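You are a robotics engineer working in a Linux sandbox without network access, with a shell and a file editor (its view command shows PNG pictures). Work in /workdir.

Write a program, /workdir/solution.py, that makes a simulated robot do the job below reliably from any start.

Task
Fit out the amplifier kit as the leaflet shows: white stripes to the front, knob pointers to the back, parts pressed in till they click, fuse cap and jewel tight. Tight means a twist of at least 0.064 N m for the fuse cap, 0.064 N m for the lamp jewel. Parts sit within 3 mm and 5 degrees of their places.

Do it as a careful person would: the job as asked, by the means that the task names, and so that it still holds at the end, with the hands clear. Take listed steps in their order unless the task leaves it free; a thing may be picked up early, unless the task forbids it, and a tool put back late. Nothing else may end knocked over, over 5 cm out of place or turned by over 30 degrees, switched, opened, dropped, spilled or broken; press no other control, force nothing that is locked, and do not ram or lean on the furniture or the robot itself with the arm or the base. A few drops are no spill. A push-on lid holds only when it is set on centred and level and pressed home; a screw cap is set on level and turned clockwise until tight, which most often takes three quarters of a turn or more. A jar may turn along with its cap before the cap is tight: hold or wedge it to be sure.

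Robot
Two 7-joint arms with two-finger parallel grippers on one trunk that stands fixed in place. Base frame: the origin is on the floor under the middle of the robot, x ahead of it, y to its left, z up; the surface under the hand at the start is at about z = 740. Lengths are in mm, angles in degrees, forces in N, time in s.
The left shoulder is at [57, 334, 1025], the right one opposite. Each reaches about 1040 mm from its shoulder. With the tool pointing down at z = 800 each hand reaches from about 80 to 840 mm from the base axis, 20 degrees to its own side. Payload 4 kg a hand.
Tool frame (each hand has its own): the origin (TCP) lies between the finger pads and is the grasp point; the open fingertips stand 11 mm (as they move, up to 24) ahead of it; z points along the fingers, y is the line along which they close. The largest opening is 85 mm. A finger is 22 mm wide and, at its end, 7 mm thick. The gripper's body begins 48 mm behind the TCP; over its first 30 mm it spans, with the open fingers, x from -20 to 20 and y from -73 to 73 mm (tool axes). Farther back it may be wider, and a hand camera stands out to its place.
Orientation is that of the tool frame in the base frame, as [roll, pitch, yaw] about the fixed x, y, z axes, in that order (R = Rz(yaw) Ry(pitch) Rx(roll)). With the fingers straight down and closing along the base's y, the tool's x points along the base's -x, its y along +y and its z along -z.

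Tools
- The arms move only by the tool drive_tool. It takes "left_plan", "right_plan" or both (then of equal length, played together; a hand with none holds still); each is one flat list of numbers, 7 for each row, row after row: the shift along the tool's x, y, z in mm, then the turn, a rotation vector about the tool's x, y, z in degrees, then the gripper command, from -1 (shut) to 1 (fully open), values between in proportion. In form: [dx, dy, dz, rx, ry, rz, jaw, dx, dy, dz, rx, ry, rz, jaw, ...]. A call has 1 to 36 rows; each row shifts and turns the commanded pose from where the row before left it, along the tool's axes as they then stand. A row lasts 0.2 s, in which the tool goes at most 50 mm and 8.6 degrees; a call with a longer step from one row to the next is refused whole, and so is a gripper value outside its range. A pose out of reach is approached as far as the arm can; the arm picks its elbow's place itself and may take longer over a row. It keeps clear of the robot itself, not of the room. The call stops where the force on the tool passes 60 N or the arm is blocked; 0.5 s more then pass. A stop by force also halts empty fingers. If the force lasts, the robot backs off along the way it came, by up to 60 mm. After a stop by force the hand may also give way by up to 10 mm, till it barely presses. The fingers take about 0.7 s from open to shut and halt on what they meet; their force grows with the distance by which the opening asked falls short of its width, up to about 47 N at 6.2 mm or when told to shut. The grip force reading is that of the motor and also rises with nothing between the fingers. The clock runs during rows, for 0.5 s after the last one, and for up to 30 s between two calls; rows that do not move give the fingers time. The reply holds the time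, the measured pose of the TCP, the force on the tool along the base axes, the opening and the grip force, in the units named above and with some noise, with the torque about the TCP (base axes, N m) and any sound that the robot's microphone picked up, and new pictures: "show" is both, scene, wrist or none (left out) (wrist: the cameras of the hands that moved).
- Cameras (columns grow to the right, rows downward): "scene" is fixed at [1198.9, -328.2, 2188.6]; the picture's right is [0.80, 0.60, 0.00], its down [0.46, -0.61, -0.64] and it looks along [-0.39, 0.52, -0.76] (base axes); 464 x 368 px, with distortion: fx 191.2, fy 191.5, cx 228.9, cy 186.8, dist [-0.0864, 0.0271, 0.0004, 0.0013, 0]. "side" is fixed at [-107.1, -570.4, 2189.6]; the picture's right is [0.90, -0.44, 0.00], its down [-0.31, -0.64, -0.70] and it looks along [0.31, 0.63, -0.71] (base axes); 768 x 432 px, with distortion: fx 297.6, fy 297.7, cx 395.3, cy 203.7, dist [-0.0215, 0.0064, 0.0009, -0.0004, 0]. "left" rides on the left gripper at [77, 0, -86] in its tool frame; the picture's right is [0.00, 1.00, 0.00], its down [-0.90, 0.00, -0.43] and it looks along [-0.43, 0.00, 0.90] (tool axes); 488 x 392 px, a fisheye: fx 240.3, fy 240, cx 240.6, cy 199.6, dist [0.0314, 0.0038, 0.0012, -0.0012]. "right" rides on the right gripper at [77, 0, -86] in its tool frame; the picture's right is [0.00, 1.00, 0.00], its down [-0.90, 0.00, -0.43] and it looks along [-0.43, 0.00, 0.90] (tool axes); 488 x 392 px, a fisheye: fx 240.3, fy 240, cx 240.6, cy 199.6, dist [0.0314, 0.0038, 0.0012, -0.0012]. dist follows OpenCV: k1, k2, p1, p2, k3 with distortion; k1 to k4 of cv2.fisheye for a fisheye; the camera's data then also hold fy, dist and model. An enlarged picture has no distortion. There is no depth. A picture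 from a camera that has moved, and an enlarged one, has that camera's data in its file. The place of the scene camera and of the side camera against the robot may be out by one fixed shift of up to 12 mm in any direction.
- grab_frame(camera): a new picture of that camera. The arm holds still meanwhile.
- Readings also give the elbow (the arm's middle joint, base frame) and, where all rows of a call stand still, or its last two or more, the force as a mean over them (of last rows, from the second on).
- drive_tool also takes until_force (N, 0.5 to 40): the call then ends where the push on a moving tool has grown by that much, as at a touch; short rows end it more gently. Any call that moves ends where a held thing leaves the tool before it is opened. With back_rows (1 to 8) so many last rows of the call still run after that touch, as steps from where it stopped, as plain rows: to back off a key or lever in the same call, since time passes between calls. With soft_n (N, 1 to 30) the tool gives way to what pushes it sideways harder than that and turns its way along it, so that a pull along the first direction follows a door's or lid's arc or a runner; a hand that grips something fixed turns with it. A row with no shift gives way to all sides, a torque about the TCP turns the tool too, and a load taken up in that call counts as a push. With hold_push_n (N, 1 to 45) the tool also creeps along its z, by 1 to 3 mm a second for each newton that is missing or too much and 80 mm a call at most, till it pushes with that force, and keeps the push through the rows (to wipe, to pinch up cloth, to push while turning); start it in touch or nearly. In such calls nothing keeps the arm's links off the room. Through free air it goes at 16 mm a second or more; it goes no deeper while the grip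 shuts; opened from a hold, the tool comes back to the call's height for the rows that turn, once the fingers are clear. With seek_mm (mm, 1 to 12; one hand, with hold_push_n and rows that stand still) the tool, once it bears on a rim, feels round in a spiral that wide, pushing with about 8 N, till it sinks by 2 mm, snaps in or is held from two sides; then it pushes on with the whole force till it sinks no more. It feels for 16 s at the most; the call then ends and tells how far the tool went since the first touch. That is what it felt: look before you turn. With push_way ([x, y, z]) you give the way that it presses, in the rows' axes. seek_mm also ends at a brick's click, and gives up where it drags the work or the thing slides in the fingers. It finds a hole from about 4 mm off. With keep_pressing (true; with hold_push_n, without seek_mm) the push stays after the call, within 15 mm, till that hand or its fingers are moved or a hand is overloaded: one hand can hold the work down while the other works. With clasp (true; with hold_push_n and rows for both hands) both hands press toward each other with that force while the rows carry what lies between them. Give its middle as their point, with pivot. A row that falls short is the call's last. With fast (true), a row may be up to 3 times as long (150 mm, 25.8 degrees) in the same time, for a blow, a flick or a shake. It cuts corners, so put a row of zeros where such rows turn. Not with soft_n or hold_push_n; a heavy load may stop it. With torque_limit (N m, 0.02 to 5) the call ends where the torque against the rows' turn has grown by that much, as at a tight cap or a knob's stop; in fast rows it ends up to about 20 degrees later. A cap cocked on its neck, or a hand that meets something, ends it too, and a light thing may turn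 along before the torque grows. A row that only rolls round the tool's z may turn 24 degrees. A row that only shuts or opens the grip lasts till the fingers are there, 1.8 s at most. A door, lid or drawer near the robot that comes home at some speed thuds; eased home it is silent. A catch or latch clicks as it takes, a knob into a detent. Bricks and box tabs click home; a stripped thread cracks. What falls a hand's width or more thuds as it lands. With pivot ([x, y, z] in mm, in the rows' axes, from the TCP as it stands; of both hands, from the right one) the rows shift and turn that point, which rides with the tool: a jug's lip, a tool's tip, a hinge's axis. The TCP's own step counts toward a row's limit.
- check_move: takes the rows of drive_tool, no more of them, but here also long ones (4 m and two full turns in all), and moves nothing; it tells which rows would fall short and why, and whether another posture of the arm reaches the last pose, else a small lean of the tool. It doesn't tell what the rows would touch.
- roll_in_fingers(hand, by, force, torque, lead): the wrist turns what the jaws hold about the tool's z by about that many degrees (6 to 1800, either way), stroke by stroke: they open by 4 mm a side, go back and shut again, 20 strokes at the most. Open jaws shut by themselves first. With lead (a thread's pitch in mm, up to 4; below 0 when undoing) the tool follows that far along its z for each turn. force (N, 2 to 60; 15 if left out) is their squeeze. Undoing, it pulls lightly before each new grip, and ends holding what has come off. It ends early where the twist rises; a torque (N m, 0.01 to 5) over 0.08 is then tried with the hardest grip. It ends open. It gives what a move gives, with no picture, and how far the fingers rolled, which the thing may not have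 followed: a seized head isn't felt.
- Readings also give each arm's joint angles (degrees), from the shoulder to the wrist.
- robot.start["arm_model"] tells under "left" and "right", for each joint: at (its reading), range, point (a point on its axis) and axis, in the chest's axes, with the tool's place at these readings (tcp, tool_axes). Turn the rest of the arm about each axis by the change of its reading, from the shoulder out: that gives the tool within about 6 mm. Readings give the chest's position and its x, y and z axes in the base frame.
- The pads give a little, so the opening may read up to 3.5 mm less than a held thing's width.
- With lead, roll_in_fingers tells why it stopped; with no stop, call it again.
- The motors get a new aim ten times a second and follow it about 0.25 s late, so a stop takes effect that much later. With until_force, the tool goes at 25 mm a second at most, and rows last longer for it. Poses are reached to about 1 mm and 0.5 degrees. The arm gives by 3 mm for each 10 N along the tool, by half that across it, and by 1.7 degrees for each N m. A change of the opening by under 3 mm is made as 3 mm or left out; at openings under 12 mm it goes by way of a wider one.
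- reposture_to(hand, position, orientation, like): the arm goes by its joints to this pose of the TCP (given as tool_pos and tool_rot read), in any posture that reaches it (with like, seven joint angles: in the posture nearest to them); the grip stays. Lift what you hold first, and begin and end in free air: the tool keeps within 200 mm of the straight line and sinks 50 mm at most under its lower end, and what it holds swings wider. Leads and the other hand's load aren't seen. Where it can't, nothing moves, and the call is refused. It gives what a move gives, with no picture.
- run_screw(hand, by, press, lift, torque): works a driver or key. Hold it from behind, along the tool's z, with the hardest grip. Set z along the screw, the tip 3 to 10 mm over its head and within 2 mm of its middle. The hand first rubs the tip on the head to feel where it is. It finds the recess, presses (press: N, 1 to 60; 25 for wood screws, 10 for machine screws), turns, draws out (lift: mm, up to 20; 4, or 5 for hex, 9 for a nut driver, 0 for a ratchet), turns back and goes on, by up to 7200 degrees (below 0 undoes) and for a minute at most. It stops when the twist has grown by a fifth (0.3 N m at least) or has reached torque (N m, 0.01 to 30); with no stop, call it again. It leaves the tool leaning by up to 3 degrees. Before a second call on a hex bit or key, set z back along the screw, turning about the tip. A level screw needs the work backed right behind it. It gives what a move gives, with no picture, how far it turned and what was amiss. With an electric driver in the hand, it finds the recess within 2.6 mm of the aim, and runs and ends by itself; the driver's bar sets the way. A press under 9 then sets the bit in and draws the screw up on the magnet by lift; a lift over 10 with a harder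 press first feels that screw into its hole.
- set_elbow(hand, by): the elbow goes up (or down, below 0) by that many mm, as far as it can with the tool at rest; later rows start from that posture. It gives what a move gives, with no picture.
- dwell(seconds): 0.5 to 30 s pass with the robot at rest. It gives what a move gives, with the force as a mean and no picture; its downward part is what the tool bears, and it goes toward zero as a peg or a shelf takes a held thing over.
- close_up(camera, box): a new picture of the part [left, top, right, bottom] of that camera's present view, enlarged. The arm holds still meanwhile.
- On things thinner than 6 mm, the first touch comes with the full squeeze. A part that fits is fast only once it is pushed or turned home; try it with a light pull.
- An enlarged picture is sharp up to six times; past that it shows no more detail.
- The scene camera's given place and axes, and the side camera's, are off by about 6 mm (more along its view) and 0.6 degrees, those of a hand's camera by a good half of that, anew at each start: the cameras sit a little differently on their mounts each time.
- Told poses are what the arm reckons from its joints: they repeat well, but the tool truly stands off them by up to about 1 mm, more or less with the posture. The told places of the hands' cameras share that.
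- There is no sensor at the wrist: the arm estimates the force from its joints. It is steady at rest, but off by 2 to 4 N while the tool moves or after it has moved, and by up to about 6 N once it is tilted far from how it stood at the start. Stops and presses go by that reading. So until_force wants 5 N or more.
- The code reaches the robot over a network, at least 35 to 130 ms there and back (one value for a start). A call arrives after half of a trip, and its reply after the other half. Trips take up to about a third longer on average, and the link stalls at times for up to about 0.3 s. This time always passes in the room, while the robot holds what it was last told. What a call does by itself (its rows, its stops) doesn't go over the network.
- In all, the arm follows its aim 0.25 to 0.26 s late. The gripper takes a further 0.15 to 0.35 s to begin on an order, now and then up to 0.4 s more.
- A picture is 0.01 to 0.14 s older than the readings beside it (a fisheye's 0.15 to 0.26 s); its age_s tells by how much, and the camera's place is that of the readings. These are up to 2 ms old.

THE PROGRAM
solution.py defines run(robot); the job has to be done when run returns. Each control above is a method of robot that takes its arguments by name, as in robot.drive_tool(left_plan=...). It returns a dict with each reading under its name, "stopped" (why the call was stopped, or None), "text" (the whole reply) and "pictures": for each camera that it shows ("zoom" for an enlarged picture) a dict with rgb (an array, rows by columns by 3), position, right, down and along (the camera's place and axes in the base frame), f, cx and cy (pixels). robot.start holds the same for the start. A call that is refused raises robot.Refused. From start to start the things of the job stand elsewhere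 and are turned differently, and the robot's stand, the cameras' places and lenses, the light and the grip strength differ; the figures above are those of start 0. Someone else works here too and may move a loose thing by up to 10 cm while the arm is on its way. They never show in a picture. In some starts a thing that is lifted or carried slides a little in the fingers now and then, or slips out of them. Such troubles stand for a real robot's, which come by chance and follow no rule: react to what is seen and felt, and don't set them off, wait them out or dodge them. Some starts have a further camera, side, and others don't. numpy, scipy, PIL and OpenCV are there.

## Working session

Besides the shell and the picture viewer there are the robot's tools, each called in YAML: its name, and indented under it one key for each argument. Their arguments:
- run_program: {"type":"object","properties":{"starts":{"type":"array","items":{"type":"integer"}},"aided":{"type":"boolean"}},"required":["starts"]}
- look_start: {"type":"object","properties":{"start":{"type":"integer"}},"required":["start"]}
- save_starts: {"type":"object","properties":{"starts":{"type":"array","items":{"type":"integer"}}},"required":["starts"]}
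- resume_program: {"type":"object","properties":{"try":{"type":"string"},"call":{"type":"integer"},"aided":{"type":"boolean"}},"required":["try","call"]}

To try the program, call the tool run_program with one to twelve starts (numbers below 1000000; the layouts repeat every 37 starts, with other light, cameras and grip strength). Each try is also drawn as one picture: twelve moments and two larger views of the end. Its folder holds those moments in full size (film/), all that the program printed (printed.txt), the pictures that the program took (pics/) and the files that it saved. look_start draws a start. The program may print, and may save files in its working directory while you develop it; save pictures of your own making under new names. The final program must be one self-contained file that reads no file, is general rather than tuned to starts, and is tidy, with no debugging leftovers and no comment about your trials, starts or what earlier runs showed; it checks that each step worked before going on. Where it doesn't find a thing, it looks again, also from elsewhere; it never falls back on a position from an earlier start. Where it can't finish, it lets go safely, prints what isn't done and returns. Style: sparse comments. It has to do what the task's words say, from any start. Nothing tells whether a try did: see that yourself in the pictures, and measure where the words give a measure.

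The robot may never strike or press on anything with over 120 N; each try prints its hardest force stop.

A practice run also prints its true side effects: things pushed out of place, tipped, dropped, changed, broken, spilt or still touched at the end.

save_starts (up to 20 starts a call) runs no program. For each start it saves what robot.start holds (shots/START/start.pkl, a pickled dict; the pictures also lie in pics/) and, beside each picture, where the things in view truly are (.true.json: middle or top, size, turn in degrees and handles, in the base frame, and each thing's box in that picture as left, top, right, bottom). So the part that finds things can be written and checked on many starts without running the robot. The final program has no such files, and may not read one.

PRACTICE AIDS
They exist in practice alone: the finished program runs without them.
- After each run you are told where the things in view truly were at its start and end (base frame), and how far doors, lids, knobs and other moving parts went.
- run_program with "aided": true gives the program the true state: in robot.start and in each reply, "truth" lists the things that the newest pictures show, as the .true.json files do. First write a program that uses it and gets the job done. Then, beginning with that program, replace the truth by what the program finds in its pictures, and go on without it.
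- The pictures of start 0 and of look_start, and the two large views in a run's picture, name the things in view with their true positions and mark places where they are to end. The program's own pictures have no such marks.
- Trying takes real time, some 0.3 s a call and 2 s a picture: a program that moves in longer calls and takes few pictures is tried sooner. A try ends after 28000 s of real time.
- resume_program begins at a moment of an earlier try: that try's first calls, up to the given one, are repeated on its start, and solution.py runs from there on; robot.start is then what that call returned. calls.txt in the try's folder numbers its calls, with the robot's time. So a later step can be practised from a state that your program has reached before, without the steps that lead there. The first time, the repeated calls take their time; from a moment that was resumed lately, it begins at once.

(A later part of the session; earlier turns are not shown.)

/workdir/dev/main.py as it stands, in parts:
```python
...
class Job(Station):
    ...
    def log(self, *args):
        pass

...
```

run_program:
  starts: [30,16,3,4,7,6,22,23,0,18]
  aided: true

```text
start 30: the program ran to its end; ended at 2222 s after 1430 calls; force stops 0; side effects: none; picture: runs/026_start30/film.png
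truly, at the start (base frame, mm): amplifier chassis middle [514.0, -9.0, 799.0], turned -93.0 degrees; mains fuse middle [572.0, -269.0, 762.0], turned -94.0 degrees; output valve middle [662.0, 389.0, 795.0], turned -68.0 degrees; output valve middle [666.0, 257.0, 795.0], turned -123.0 degrees; rectifier valve middle [664.0, 323.0, 797.0], turned -38.0 degrees; plug-in capacitor middle [596.0, 386.0, 782.0], turned -103.0 degrees; plug-in capacitor middle [600.0, 255.0, 782.0], turned -58.0 degrees; preamp valve middle [598.0, 320.0, 781.0], turned -138.0 degrees; preamp valve middle [530.0, 384.0, 781.0], turned -78.0 degrees; preamp valve middle [532.0, 318.0, 781.0], turned -48.0 degrees; preamp valve middle [534.0, 252.0, 781.0], turned -113.0 degrees; valve shield middle [704.0, -279.0, 786.0], turned -94.0 degrees; valve shield middle [698.0, -345.0, 786.0], turned -94.0 degrees; valve shield middle [693.0, -411.0, 786.0], turned -94.0 degrees; valve shield middle [627.0, -406.0, 786.0], turned -94.0 degrees; control knob middle [640.0, -270.0, 755.0], turned -69.0 degrees
truly, at the end (base frame, mm): amplifier chassis middle [514.0, -9.0, 799.0], turned -93.0 degrees; mains fuse middle [572.0, -269.0, 762.0], turned -94.0 degrees; output valve middle [574.0, -84.0, 847.0], turned -91.0 degrees; output valve middle [578.0, -12.0, 847.0], turned -100.0 degrees; rectifier valve middle [581.0, 60.0, 850.0], turned -93.0 degrees; plug-in capacitor middle [513.0, 151.0, 835.0], turned -93.0 degrees; plug-in capacitor middle [498.0, -168.0, 835.0], turned -94.0 degrees; preamp valve middle [506.0, -99.0, 834.0], turned -89.0 degrees; preamp valve middle [508.0, -39.0, 834.0], turned -97.0 degrees; preamp valve middle [511.0, 21.0, 834.0], turned -96.0 degrees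; preamp valve middle [514.0, 81.0, 834.0], turned -92.0 degrees; valve shield middle [511.0, 21.0, 836.0], turned 89.0 degrees; valve shield middle [508.0, -39.0, 836.0], turned 89.0 degrees; valve shield middle [506.0, -99.0, 836.0], turned 89.0 degrees; valve shield middle [514.0, 81.0, 836.0], turned 83.0 degrees; control knob middle [449.0, 24.0, 807.0], turned -98.0 degrees
shield: it is not where it was
fuse: no grip reaches it
fuse: no grip reaches it
fuse: no grip reaches it
fuse: no grip reaches it
fuse: no grip reaches it
fuse: no grip reaches it
knob: the fingers closed to 25.9 mm
not done: [('fuse', -162, -70)]

start 16: the program ran to its end; ended at 1809 s after 1171 calls; force stops 0; side effects: none; picture: runs/026_start16/film.png
truly, at the start (base frame, mm): amplifier chassis middle [546.0, -9.0, 799.0], turned -90.0 degrees; mains fuse middle [543.0, -290.0, 762.0], turned -90.0 degrees; output valve middle [661.0, 380.0, 795.0], turned -70.0 degrees; output valve middle [660.0, 248.0, 795.0], turned -125.0 degrees; rectifier valve middle [661.0, 314.0, 797.0], turned -40.0 degrees; plug-in capacitor middle [595.0, 380.0, 782.0], turned -105.0 degrees; plug-in capacitor middle [594.0, 248.0, 782.0], turned -60.0 degrees; preamp valve middle [595.0, 314.0, 781.0], turned -140.0 degrees; preamp valve middle [529.0, 381.0, 781.0], turned -80.0 degrees; preamp valve middle [529.0, 315.0, 781.0], turned -50.0 degrees; preamp valve middle [528.0, 249.0, 781.0], turned -115.0 degrees; valve shield middle [675.0, -291.0, 786.0], turned -90.0 degrees; valve shield middle [675.0, -357.0, 786.0], turned -90.0 degrees; valve shield middle [674.0, -423.0, 786.0], turned -90.0 degrees; valve shield middle [608.0, -423.0, 786.0], turned -90.0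 degrees; control knob middle [611.0, -287.0, 755.0], turned -65.0 degrees
truly, at the end (base frame, mm): amplifier chassis middle [546.0, -9.0, 799.0], turned -90.0 degrees; mains fuse middle [476.0, 153.0, 812.0], turned 90.0 degrees; output valve middle [611.0, -81.0, 847.0], turned -94.0 degrees; output valve middle [610.0, -9.0, 847.0], turned -93.0 degrees; rectifier valve middle [610.0, 63.0, 850.0], turned -90.0 degrees; plug-in capacitor middle [539.0, -169.0, 835.0], turned -89.0 degrees; plug-in capacitor middle [538.0, 151.0, 835.0], turned -89.0 degrees; preamp valve middle [543.0, -99.0, 834.0], turned -89.0 degrees; preamp valve middle [543.0, -39.0, 834.0], turned -89.0 degrees; preamp valve middle [542.0, 21.0, 834.0], turned -90.0 degrees; preamp valve middle [542.0, 81.0, 834.0], turned -92.0 degrees; valve shield middle [542.0, 21.0, 836.0], turned 92.0 degrees; valve shield middle [543.0, -39.0, 836.0], turned 93.0 degrees; valve shield middle [543.0, -99.0, 836.0], turned 93.0 degrees; valve shield middle [542.0, 81.0, 836.0], turned 93.0 degrees; control knob middle [480.0, 21.0, 807.0], turned -82.0 degrees
not done: []

start 3: the program ran to its end; ended at 2188 s after 1385 calls; force stops 0; side effects: none; picture: runs/026_start3/film.png
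truly, at the start (base frame, mm): amplifier chassis middle [558.0, -122.0, 799.0], turned -79.0 degrees; mains fuse middle [544.0, -389.0, 762.0], turned -90.0 degrees; output valve middle [676.0, 281.0, 795.0], turned -70.0 degrees; output valve middle [676.0, 149.0, 795.0], turned -125.0 degrees; rectifier valve middle [676.0, 215.0, 797.0], turned -40.0 degrees; plug-in capacitor middle [610.0, 281.0, 782.0], turned -105.0 degrees; plug-in capacitor middle [610.0, 149.0, 782.0], turned -60.0 degrees; preamp valve middle [610.0, 215.0, 781.0], turned -140.0 degrees; preamp valve middle [544.0, 281.0, 781.0], turned -80.0 degrees; preamp valve middle [544.0, 215.0, 781.0], turned -50.0 degrees; preamp valve middle [491.0, 322.0, 754.0], turned 149.0 degrees; valve shield middle [676.0, -389.0, 786.0], turned -90.0 degrees; valve shield middle [676.0, -455.0, 786.0], turned -90.0 degrees; valve shield middle [682.0, -508.0, 786.0], turned 96.0 degrees; valve shield middle [610.0, -521.0, 786.0], turned -90.0 degrees; control knob middle [612.0, -385.0, 755.0], turned -65.0 degrees
truly, at the end (base frame, mm): amplifier chassis middle [558.0, -122.0, 799.0], turned -79.0 degrees; mains fuse middle [457.0, 23.0, 812.0], turned -69.0 degrees; output valve middle [635.0, -180.0, 847.0], turned -79.0 degrees; output valve middle [621.0, -109.0, 847.0], turned -77.0 degrees; rectifier valve middle [607.0, -39.0, 850.0], turned -81.0 degrees; plug-in capacitor middle [582.0, -280.0, 835.0], turned -75.0 degrees; plug-in capacitor middle [519.0, 33.0, 835.0], turned -79.0 degrees; preamp valve middle [560.0, -152.0, 834.0], turned -77.0 degrees; preamp valve middle [549.0, -93.0, 834.0], turned -83.0 degrees; preamp valve middle [537.0, -34.0, 834.0], turned -79.0 degrees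; preamp valve middle [572.0, -211.0, 834.0], turned -76.0 degrees; valve shield middle [549.0, -93.0, 836.0], turned 102.0 degrees; valve shield middle [560.0, -152.0, 836.0], turned 107.0 degrees; valve shield middle [572.0, -211.0, 836.0], turned -73.0 degrees; valve shield middle [537.0, -34.0, 836.0], turned 101.0 degrees; control knob middle [488.0, -105.0, 807.0], turned -82.0 degrees
preamp: no grip reaches it
cap: it does not go in
cap: it is not where it was
cap: it does not go in
cap: it does not go in
cap: it does not go in
cap: it does not go in
not done: [('cap', -162, -70)]

start 4: the program ran to its end; ended at 3183 s after 1960 calls; force stops 0; side effects: none; picture: runs/026_start4/film.png
truly, at the start (base frame, mm): amplifier chassis middle [513.0, -77.0, 799.0], turned -93.0 degrees; mains fuse middle [532.0, -338.0, 762.0], turned -91.0 degrees; output valve middle [676.0, 331.0, 795.0], turned -70.0 degrees; output valve middle [716.0, 123.0, 758.0], turned -81.0 degrees; rectifier valve middle [676.0, 265.0, 797.0], turned -40.0 degrees; plug-in capacitor middle [610.0, 331.0, 782.0], turned -105.0 degrees; plug-in capacitor middle [543.0, 198.0, 782.0], turned -25.0 degrees; preamp valve middle [610.0, 265.0, 781.0], turned -140.0 degrees; preamp valve middle [544.0, 331.0, 781.0], turned -80.0 degrees; preamp valve middle [544.0, 265.0, 781.0], turned -50.0 degrees; preamp valve middle [484.0, 368.0, 754.0], turned 166.0 degrees; valve shield middle [722.0, -298.0, 758.0], turned -85.0 degrees; valve shield middle [663.0, -405.0, 786.0], turned -91.0 degrees; valve shield middle [662.0, -471.0, 786.0], turned -91.0 degrees; valve shield middle [596.0, -470.0, 786.0], turned -91.0 degrees; control knob middle [600.0,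 -334.0, 755.0], turned -66.0 degrees
truly, at the end (base frame, mm): amplifier chassis middle [513.0, -77.0, 799.0], turned -93.0 degrees; mains fuse middle [532.0, -338.0, 762.0], turned -91.0 degrees; output valve middle [577.0, -80.0, 847.0], turned -96.0 degrees; output valve middle [573.0, -152.0, 847.0], turned -94.0 degrees; rectifier valve middle [581.0, -8.0, 850.0], turned -92.0 degrees; plug-in capacitor middle [496.0, -236.0, 835.0], turned -93.0 degrees; plug-in capacitor middle [513.0, 83.0, 835.0], turned -94.0 degrees; preamp valve middle [507.0, -107.0, 834.0], turned -88.0 degrees; preamp valve middle [510.0, -47.0, 834.0], turned -94.0 degrees; preamp valve middle [514.0, 13.0, 834.0], turned -94.0 degrees; preamp valve middle [504.0, -167.0, 834.0], turned -94.0 degrees; valve shield middle [448.0, -394.0, 759.0], turned -106.0 degrees; valve shield middle [510.0, -47.0, 836.0], turned 90.0 degrees; valve shield middle [507.0, -107.0, 836.0], turned 89.0 degrees; valve shield middle [514.0, 13.0, 836.0], turned 90.0 degrees; control knob middle [449.0, -43.0, 807.0], turned -94.0 degrees
shield: it is not where it was
shield: it is not where it was
shield: it is not where it was
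shield: it is not where it was
shield: it is not where it was
shield: it is not where it was
fuse: no grip reaches it
fuse: no grip reaches it
fuse: no grip reaches it
fuse: no grip reaches it
fuse: no grip reaches it
fuse: no grip reaches it
cap: no grip reaches it
knob: the fingers met something on the way down
knob: the fingers closed to 26.0 mm
not done: [('shield', 90, -4), ('fuse', -162, -70)]

start 7: the program ran to its end; ended at 2498 s after 1723 calls; force stops 0; side effects: none; picture: runs/026_start7/film.png
truly, at the start (base frame, mm): amplifier chassis middle [621.0, -108.0, 799.0], turned 142.0 degrees; output valve middle [776.0, 281.0, 795.0], turned -70.0 degrees; output valve middle [776.0, 149.0, 795.0], turned -125.0 degrees; rectifier valve middle [776.0, 215.0, 797.0], turned -40.0 degrees; plug-in capacitor middle [710.0, 281.0, 782.0], turned -105.0 degrees; plug-in capacitor middle [710.0, 149.0, 782.0], turned -60.0 degrees; preamp valve middle [710.0, 215.0, 781.0], turned -140.0 degrees; preamp valve middle [703.0, 384.0, 754.0], turned 90.0 degrees; preamp valve middle [589.0, 246.0, 754.0], turned -31.0 degrees; preamp valve middle [644.0, 149.0, 781.0], turned -115.0 degrees; valve shield middle [775.0, -398.0, 786.0], turned -92.0 degrees; valve shield middle [773.0, -464.0, 786.0], turned -92.0 degrees; valve shield middle [770.0, -530.0, 786.0], turned -92.0 degrees; valve shield middle [715.0, -518.0, 764.0], turned 29.0 degrees; control knob middle [711.0, -392.0, 755.0], turned -67.0 degrees; control knob middle [720.0, -434.0, 755.0], turned -132.0 degrees
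truly, at the end (base frame, mm): amplifier chassis middle [621.0, -108.0, 799.0], turned 142.0 degrees; output valve middle [525.0, -114.0, 847.0], turned 142.0 degrees; output valve middle [581.0, -158.0, 847.0], turned 142.0 degrees; rectifier valve middle [638.0, -203.0, 850.0], turned 143.0 degrees; plug-in capacitor middle [500.0, -3.0, 835.0], turned 142.0 degrees; plug-in capacitor middle [751.0, -201.0, 834.0], turned 142.0 degrees; preamp valve middle [647.0, -123.0, 834.0], turned 136.0 degrees; preamp valve middle [600.0, -86.0, 834.0], turned 138.0 degrees; preamp valve middle [553.0, -49.0, 834.0], turned 137.0 degrees; preamp valve middle [694.0, -161.0, 834.0], turned 136.0 degrees; valve shield middle [694.0, -161.0, 836.0], turned -41.0 degrees; valve shield middle [647.0, -123.0, 836.0], turned -130.0 degrees; valve shield middle [553.0, -49.0, 836.0], turned 9.0 degrees; valve shield middle [719.0, -523.0, 764.0], turned 122.0 degrees; control knob middle [685.0, -75.0, 807.0], turned 143.0 degrees; control knob middle [638.0, -38.0, 807.0], turned 137.0 degrees
preamp: it is not where it was
preamp: no grip reaches it
shield: it is not where it was
shield: it is not where it was
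shield: it is not where it was
shield: it is not where it was
shield: it is not where it was
shield: it is not where it was
not done: [('shield', 30, -4)]

start 6: the program ran to its end; ended at 2205 s after 1464 calls; force stops 0; side effects: none; picture: runs/026_start6/film.png
truly, at the start (base frame, mm): amplifier chassis middle [551.0, -118.0, 799.0], turned 79.0 degrees; mains fuse middle [542.0, -386.0, 762.0], turned -93.0 degrees; output valve middle [730.0, 321.0, 758.0], turned 5.0 degrees; output valve middle [676.0, 149.0, 795.0], turned -125.0 degrees; rectifier valve middle [676.0, 215.0, 797.0], turned -40.0 degrees; plug-in capacitor middle [610.0, 281.0, 782.0], turned -105.0 degrees; plug-in capacitor middle [610.0, 149.0, 782.0], turned -60.0 degrees; preamp valve middle [610.0, 215.0, 781.0], turned -140.0 degrees; preamp valve middle [544.0, 281.0, 781.0], turned -80.0 degrees; preamp valve middle [493.0, 253.0, 754.0], turned -4.0 degrees; preamp valve middle [544.0, 149.0, 781.0], turned -115.0 degrees; valve shield middle [674.0, -392.0, 786.0], turned -93.0 degrees; valve shield middle [670.0, -458.0, 786.0], turned -93.0 degrees; valve shield middle [667.0, -524.0, 786.0], turned -93.0 degrees; valve shield middle [601.0, -521.0, 786.0], turned -93.0 degrees; control knob middle [610.0, -385.0, 755.0], turned -68.0 degrees
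truly, at the end (base frame, mm): amplifier chassis middle [551.0, -118.0, 799.0], turned 79.0 degrees; mains fuse middle [589.0, -290.0, 812.0], turned -104.0 degrees; output valve middle [501.0, -35.0, 847.0], turned 79.0 degrees; output valve middle [488.0, -106.0, 847.0], turned 85.0 degrees; rectifier valve middle [475.0, -177.0, 850.0], turned 78.0 degrees; plug-in capacitor middle [589.0, 38.0, 835.0], turned 75.0 degrees; plug-in capacitor middle [529.0, -276.0, 835.0], turned 79.0 degrees; preamp valve middle [560.0, -89.0, 834.0], turned 77.0 degrees; preamp valve middle [549.0, -149.0, 833.0], turned 87.0 degrees; preamp valve middle [493.0, 253.0, 754.0], turned -4.0 degrees; preamp valve middle [538.0, -207.0, 834.0], turned 80.0 degrees; valve shield middle [549.0, -148.0, 836.0], turned -96.0 degrees; valve shield middle [560.0, -89.0, 836.0], turned -104.0 degrees; valve shield middle [572.0, -30.0, 836.0], turned -103.0 degrees; valve shield middle [538.0, -207.0, 836.0], turned -97.0 degrees; control knob middle [610.0, -159.0, 807.0], turned 79.0 degrees
output: no grip reaches it
preamp: no grip reaches it
preamp: no grip reaches it
preamp: no grip reaches it
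preamp: no grip reaches it
preamp: no grip reaches it
preamp: no grip reaches it
knob: it does not go in
not done: [('preamp', 90, -4)]

start 22: the program ran to its end; ended at 1921 s after 1224 calls; force stops 0; side effects: none; picture: runs/026_start22/film.png
truly, at the start (base frame, mm): amplifier chassis middle [687.0, 22.0, 799.0], turned -81.0 degrees; mains fuse middle [646.0, -242.0, 762.0], turned -90.0 degrees; output valve middle [776.0, 431.0, 795.0], turned -70.0 degrees; output valve middle [776.0, 299.0, 795.0], turned -125.0 degrees; rectifier valve middle [776.0, 365.0, 797.0], turned -40.0 degrees; plug-in capacitor middle [710.0, 431.0, 782.0], turned -105.0 degrees; plug-in capacitor middle [710.0, 299.0, 782.0], turned -60.0 degrees; preamp valve middle [587.0, 453.0, 754.0], turned 145.0 degrees; preamp valve middle [767.0, 509.0, 754.0], turned 83.0 degrees; preamp valve middle [644.0, 365.0, 781.0], turned -50.0 degrees; preamp valve middle [644.0, 299.0, 781.0], turned -115.0 degrees; valve shield middle [778.0, -241.0, 786.0], turned -90.0 degrees; valve shield middle [779.0, -307.0, 786.0], turned -90.0 degrees; valve shield middle [779.0, -373.0, 786.0], turned -90.0 degrees; valve shield middle [714.0, -373.0, 786.0], turned -90.0 degrees; control knob middle [714.0, -237.0, 755.0], turned -65.0 degrees
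truly, at the end (base frame, mm): amplifier chassis middle [687.0, 22.0, 799.0], turned -81.0 degrees; mains fuse middle [593.0, 171.0, 812.0], turned 160.0 degrees; output valve middle [762.0, -38.0, 847.0], turned -81.0 degrees; output valve middle [750.0, 33.0, 847.0], turned -81.0 degrees; rectifier valve middle [739.0, 104.0, 850.0], turned -79.0 degrees; plug-in capacitor middle [705.0, -137.0, 835.0], turned -79.0 degrees; plug-in capacitor middle [653.0, 179.0, 835.0], turned -81.0 degrees; preamp valve middle [587.0, 453.0, 754.0], turned 145.0 degrees; preamp valve middle [688.0, -8.0, 834.0], turned -80.0 degrees; preamp valve middle [678.0, 51.0, 833.0], turned -92.0 degrees; preamp valve middle [669.0, 111.0, 834.0], turned -77.0 degrees; valve shield middle [678.0, 51.0, 836.0], turned -90.0 degrees; valve shield middle [688.0, -8.0, 836.0], turned -66.0 degrees; valve shield middle [698.0, -67.0, 836.0], turned -101.0 degrees; valve shield middle [669.0, 111.0, 836.0], turned -145.0 degrees; control knob middle [617.0, 41.0, 807.0], turned -92.0 degrees
preamp: no grip reaches it
preamp: no grip reaches it
preamp: no grip reaches it
preamp: no grip reaches it
preamp: no grip reaches it
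preamp: no grip reaches it
cap: no grip reaches it
cap: no grip reaches it
cap: no grip reaches it
cap: no grip reaches it
cap: no grip reaches it
cap: no grip reaches it
not done: [('preamp', 90, -4), ('cap', -162, -70)]

start 23: the program ran to its end; ended at 2691 s after 1717 calls; force stops 0; side effects: none; picture: runs/026_start23/film.png
truly, at the start (base frame, mm): amplifier chassis middle [631.0, 150.0, 799.0], turned -2.0 degrees; output valve middle [751.0, 495.0, 795.0], turned -63.0 degrees; output valve middle [814.0, 282.0, 758.0], turned -134.0 degrees; rectifier valve middle [759.0, 429.0, 797.0], turned -33.0 degrees; plug-in capacitor middle [686.0, 486.0, 782.0], turned -98.0 degrees; plug-in capacitor middle [702.0, 356.0, 782.0], turned -53.0 degrees; preamp valve middle [694.0, 421.0, 781.0], turned -133.0 degrees; preamp valve middle [620.0, 478.0, 781.0], turned -73.0 degrees; preamp valve middle [628.0, 413.0, 781.0], turned -43.0 degrees; preamp valve middle [637.0, 347.0, 781.0], turned -108.0 degrees; valve shield middle [803.0, -188.0, 786.0], turned 11.0 degrees; valve shield middle [796.0, -261.0, 786.0], turned -89.0 degrees; valve shield middle [798.0, -327.0, 786.0], turned -89.0 degrees; valve shield middle [732.0, -329.0, 786.0], turned -89.0 degrees; control knob middle [730.0, -193.0, 755.0], turned -64.0 degrees; control knob middle [741.0, -235.0, 755.0], turned -129.0 degrees
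truly, at the end (base frame, mm): amplifier chassis middle [631.0, 150.0, 799.0], turned -2.0 degrees; output valve middle [634.0, 213.0, 847.0], turned -3.0 degrees; output valve middle [813.0, 283.0, 758.0], turned -134.0 degrees; rectifier valve middle [562.0, 217.0, 850.0], turned -2.0 degrees; plug-in capacitor middle [471.0, 148.0, 835.0], turned -6.0 degrees; plug-in capacitor middle [791.0, 135.0, 836.0], turned -11.0 degrees; preamp valve middle [721.0, 142.0, 834.0], turned -7.0 degrees; preamp valve middle [601.0, 147.0, 834.0], turned -9.0 degrees; preamp valve middle [541.0, 149.0, 834.0], turned -10.0 degrees; preamp valve middle [661.0, 144.0, 834.0], turned -6.0 degrees; valve shield middle [601.0, 147.0, 836.0], turned 22.0 degrees; valve shield middle [661.0, 144.0, 836.0], turned -26.0 degrees; valve shield middle [721.0, 142.0, 836.0], turned -111.0 degrees; valve shield middle [541.0, 149.0, 836.0], turned -54.0 degrees; control knob middle [599.0, 85.0, 807.0], turned -3.0 degrees; control knob middle [718.0, 80.0, 807.0], turned -2.0 degrees
output: no grip reaches it
output: no grip reaches it
output: no grip reaches it
output: no grip reaches it
output: no grip reaches it
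output: no grip reaches it
cap: it is not where it was
cap: it does not go in
cap: it does not go in
cap: it does not go in
cap: it does not go in
cap: the left hand was stopped: stopped in row 4 (left hand): the held thing left the tool; the commanded pose is now the measured one
jewel: the fingers closed to 0.0 mm
jewel: none is to be seen
knob: it is not where it was
not done: [('output', 72, 64), ('cap', -162, -70)]

start 0: the program ran to its end; ended at 1763 s after 1129 calls; force stops 0; side effects: none; picture: runs/026_start0/film.png
truly, at the start (base frame, mm): amplifier chassis middle [559.0, 22.0, 799.0], turned -90.0 degrees; output valve middle [708.0, 417.0, 795.0], turned -66.0 degrees; output valve middle [717.0, 286.0, 795.0], turned -121.0 degrees; rectifier valve middle [713.0, 352.0, 797.0], turned -36.0 degrees; plug-in capacitor middle [660.0, 479.0, 777.0], turned 90.0 degrees; plug-in capacitor middle [652.0, 281.0, 782.0], turned -56.0 degrees; preamp valve middle [647.0, 347.0, 781.0], turned -136.0 degrees; preamp valve middle [568.0, 530.0, 754.0], turned -110.0 degrees; preamp valve middle [581.0, 342.0, 781.0], turned -46.0 degrees; preamp valve middle [586.0, 276.0, 781.0], turned -111.0 degrees; valve shield middle [714.0, -234.0, 786.0], turned -89.0 degrees; valve shield middle [715.0, -300.0, 786.0], turned -89.0 degrees; valve shield middle [716.0, -366.0, 786.0], turned -89.0 degrees; valve shield middle [650.0, -366.0, 786.0], turned -89.0 degrees; control knob middle [650.0, -230.0, 755.0], turned -64.0 degrees; control knob middle [660.0, -272.0, 755.0], turned -129.0 degrees
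truly, at the end (base frame, mm): amplifier chassis middle [559.0, 22.0, 799.0], turned -90.0 degrees; output valve middle [623.0, -50.0, 847.0], turned -94.0 degrees; output valve middle [623.0, 22.0, 847.0], turned -91.0 degrees; rectifier valve middle [624.0, 94.0, 850.0], turned -90.0 degrees; plug-in capacitor middle [550.0, -138.0, 835.0], turned -91.0 degrees; plug-in capacitor middle [552.0, 182.0, 835.0], turned -91.0 degrees; preamp valve middle [555.0, -8.0, 834.0], turned -90.0 degrees; preamp valve middle [554.0, -68.0, 834.0], turned -98.0 degrees; preamp valve middle [555.0, 52.0, 834.0], turned -92.0 degrees; preamp valve middle [556.0, 112.0, 834.0], turned -91.0 degrees; valve shield middle [555.0, 52.0, 836.0], turned 91.0 degrees; valve shield middle [555.0, -8.0, 836.0], turned 91.0 degrees; valve shield middle [554.0, -68.0, 836.0], turned 93.0 degrees; valve shield middle [556.0, 112.0, 836.0], turned 91.0 degrees; control knob middle [493.0, 53.0, 807.0], turned -94.0 degrees; control knob middle [493.0, -7.0, 807.0], turned -95.0 degrees
not done: []

start 18: the program ran to its end; ended at 2822 s after 1752 calls; force stops 0; side effects: none; picture: runs/026_start18/film.png
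truly, at the start (base frame, mm): amplifier chassis middle [579.0, 146.0, 799.0], turned 173.0 degrees; output valve middle [726.0, 481.0, 795.0], turned -70.0 degrees; output valve middle [726.0, 349.0, 795.0], turned -125.0 degrees; rectifier valve middle [726.0, 415.0, 797.0], turned -40.0 degrees; plug-in capacitor middle [660.0, 481.0, 782.0], turned -105.0 degrees; plug-in capacitor middle [660.0, 349.0, 782.0], turned -60.0 degrees; preamp valve middle [540.0, 351.0, 754.0], turned -10.0 degrees; preamp valve middle [539.0, 490.0, 754.0], turned -6.0 degrees; preamp valve middle [594.0, 415.0, 781.0], turned -50.0 degrees; preamp valve middle [594.0, 349.0, 781.0], turned -115.0 degrees; valve shield middle [720.0, -175.0, 786.0], turned -84.0 degrees; valve shield middle [727.0, -241.0, 786.0], turned -84.0 degrees; valve shield middle [743.0, -315.0, 786.0], turned -4.0 degrees; valve shield middle [668.0, -313.0, 786.0], turned -84.0 degrees; control knob middle [656.0, -178.0, 755.0], turned -59.0 degrees; control knob middle [670.0, -219.0, 755.0], turned -124.0 degrees
truly, at the end (base frame, mm): amplifier chassis middle [579.0, 146.0, 799.0], turned 173.0 degrees; output valve middle [500.0, 91.0, 847.0], turned 173.0 degrees; output valve middle [571.0, 82.0, 847.0], turned 172.0 degrees; rectifier valve middle [643.0, 74.0, 850.0], turned 172.0 degrees; plug-in capacitor middle [739.0, 135.0, 835.0], turned 169.0 degrees; plug-in capacitor middle [421.0, 173.0, 835.0], turned 172.0 degrees; preamp valve middle [550.0, 153.0, 834.0], turned 173.0 degrees; preamp valve middle [425.0, 282.0, 754.0], turned 89.0 degrees; preamp valve middle [609.0, 146.0, 834.0], turned 174.0 degrees; preamp valve middle [669.0, 139.0, 834.0], turned 175.0 degrees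; valve shield middle [609.0, 146.0, 836.0], turned 1.0 degrees; valve shield middle [550.0, 153.0, 836.0], turned 2.0 degrees; valve shield middle [490.0, 160.0, 836.0], turned 82.0 degrees; valve shield middle [669.0, 139.0, 836.0], turned -2.0 degrees; control knob middle [616.0, 208.0, 807.0], turned 171.0 degrees; control knob middle [557.0, 215.0, 807.0], turned 163.0 degrees
preamp: no grip reaches it
preamp: the left hand falls short of its pose
preamp: no grip reaches it
preamp: no grip reaches it
preamp: no grip reaches it
preamp: no grip reaches it
fuse: it does not go in
fuse: no grip reaches it
fuse: no grip reaches it
fuse: no grip reaches it
fuse: no grip reaches it
fuse: no grip reaches it
cap: it is not where it was
jewel: it is not where it was
knob: it is not where it was
knob: it is not where it was
knob: it is not where it was
knob: it is not where it was
not done: [('preamp', 90, -4), ('fuse', -162, -70)]
```

```bash
cd /workdir; pkill -f mon.sh; awk 'NR%12==1' /tmp/mon.txt; tail -qn1 runs/026_*/log.txt; ls runs/026_start0 ; ls runs/026_start0/pics | wc -l; du -sh runs/026_start0
```

```text
01:53:39 333 MB 1 py 0.64
02:05:39 3274 MB 21 py 0.51
02:17:40 3157 MB 21 py 0.64
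02:29:40 3232 MB 21 py 0.21
02:41:41 2045 MB 13 py 0.49
02:53:41 334 MB 1 py 0.00
1129 1763.3 end 2274 cpu 61 MB 418
1171 1809.3 end 2367 cpu 75 MB 417
1752 2821.9 end 3275 cpu 134 MB 494
1224 1921.2 end 2346 cpu 145 MB 398
1717 2690.9 end 3339 cpu 95 MB 406
1385 2187.6 end 2894 cpu 72 MB 377
1430 2221.7 end 2672 cpu 126 MB 512
1960 3183.0 end 3447 cpu 198 MB 523
1464 2205.3 end 2762 cpu 110 MB 411
1723 2497.7 end 2988 cpu 96 MB 390
calls.txt
events.pkl
film
film.png
log.txt
pics
printed.txt
solution.py
332
46M	runs/026_start0
```

```bash
cd /workdir; ls; wc -l src/*.py dev/*.py; free -m; nproc
```

```text
dev
pics
runs
shots
solution.py
src
start0
   104 src/a_base.py
   258 src/b_vision.py
   314 src/c_find.py
   263 src/d_arm.py
   133 src/e_plan.py
   182 src/f_eyes.py
   255 src/g_job.py
    48 dev/ba.py
    18 dev/ba2.py
    14 dev/cam.py
    17 dev/draw.py
    20 dev/fake.py
    89 dev/h_log.py
    22 dev/h_survey.py
    29 dev/head.py
    55 dev/lay.py
   133 dev/lib0.py
  1509 dev/main.py
    14 dev/mont.py
    21 dev/reach.py
     9 dev/summ.py
    14 dev/sv.py
    11 dev/t1.py
    20 dev/t2.py
    18 dev/t3.py
    18 dev/t4.py
    13 dev/t5.py
     7 dev/tr.py
    11 dev/truth.py
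  3619 total
               total        used        free      shared  buff/cache   available
Mem:            3984         313        3699          13         191        3671
Swap:              0           0           0
2
```

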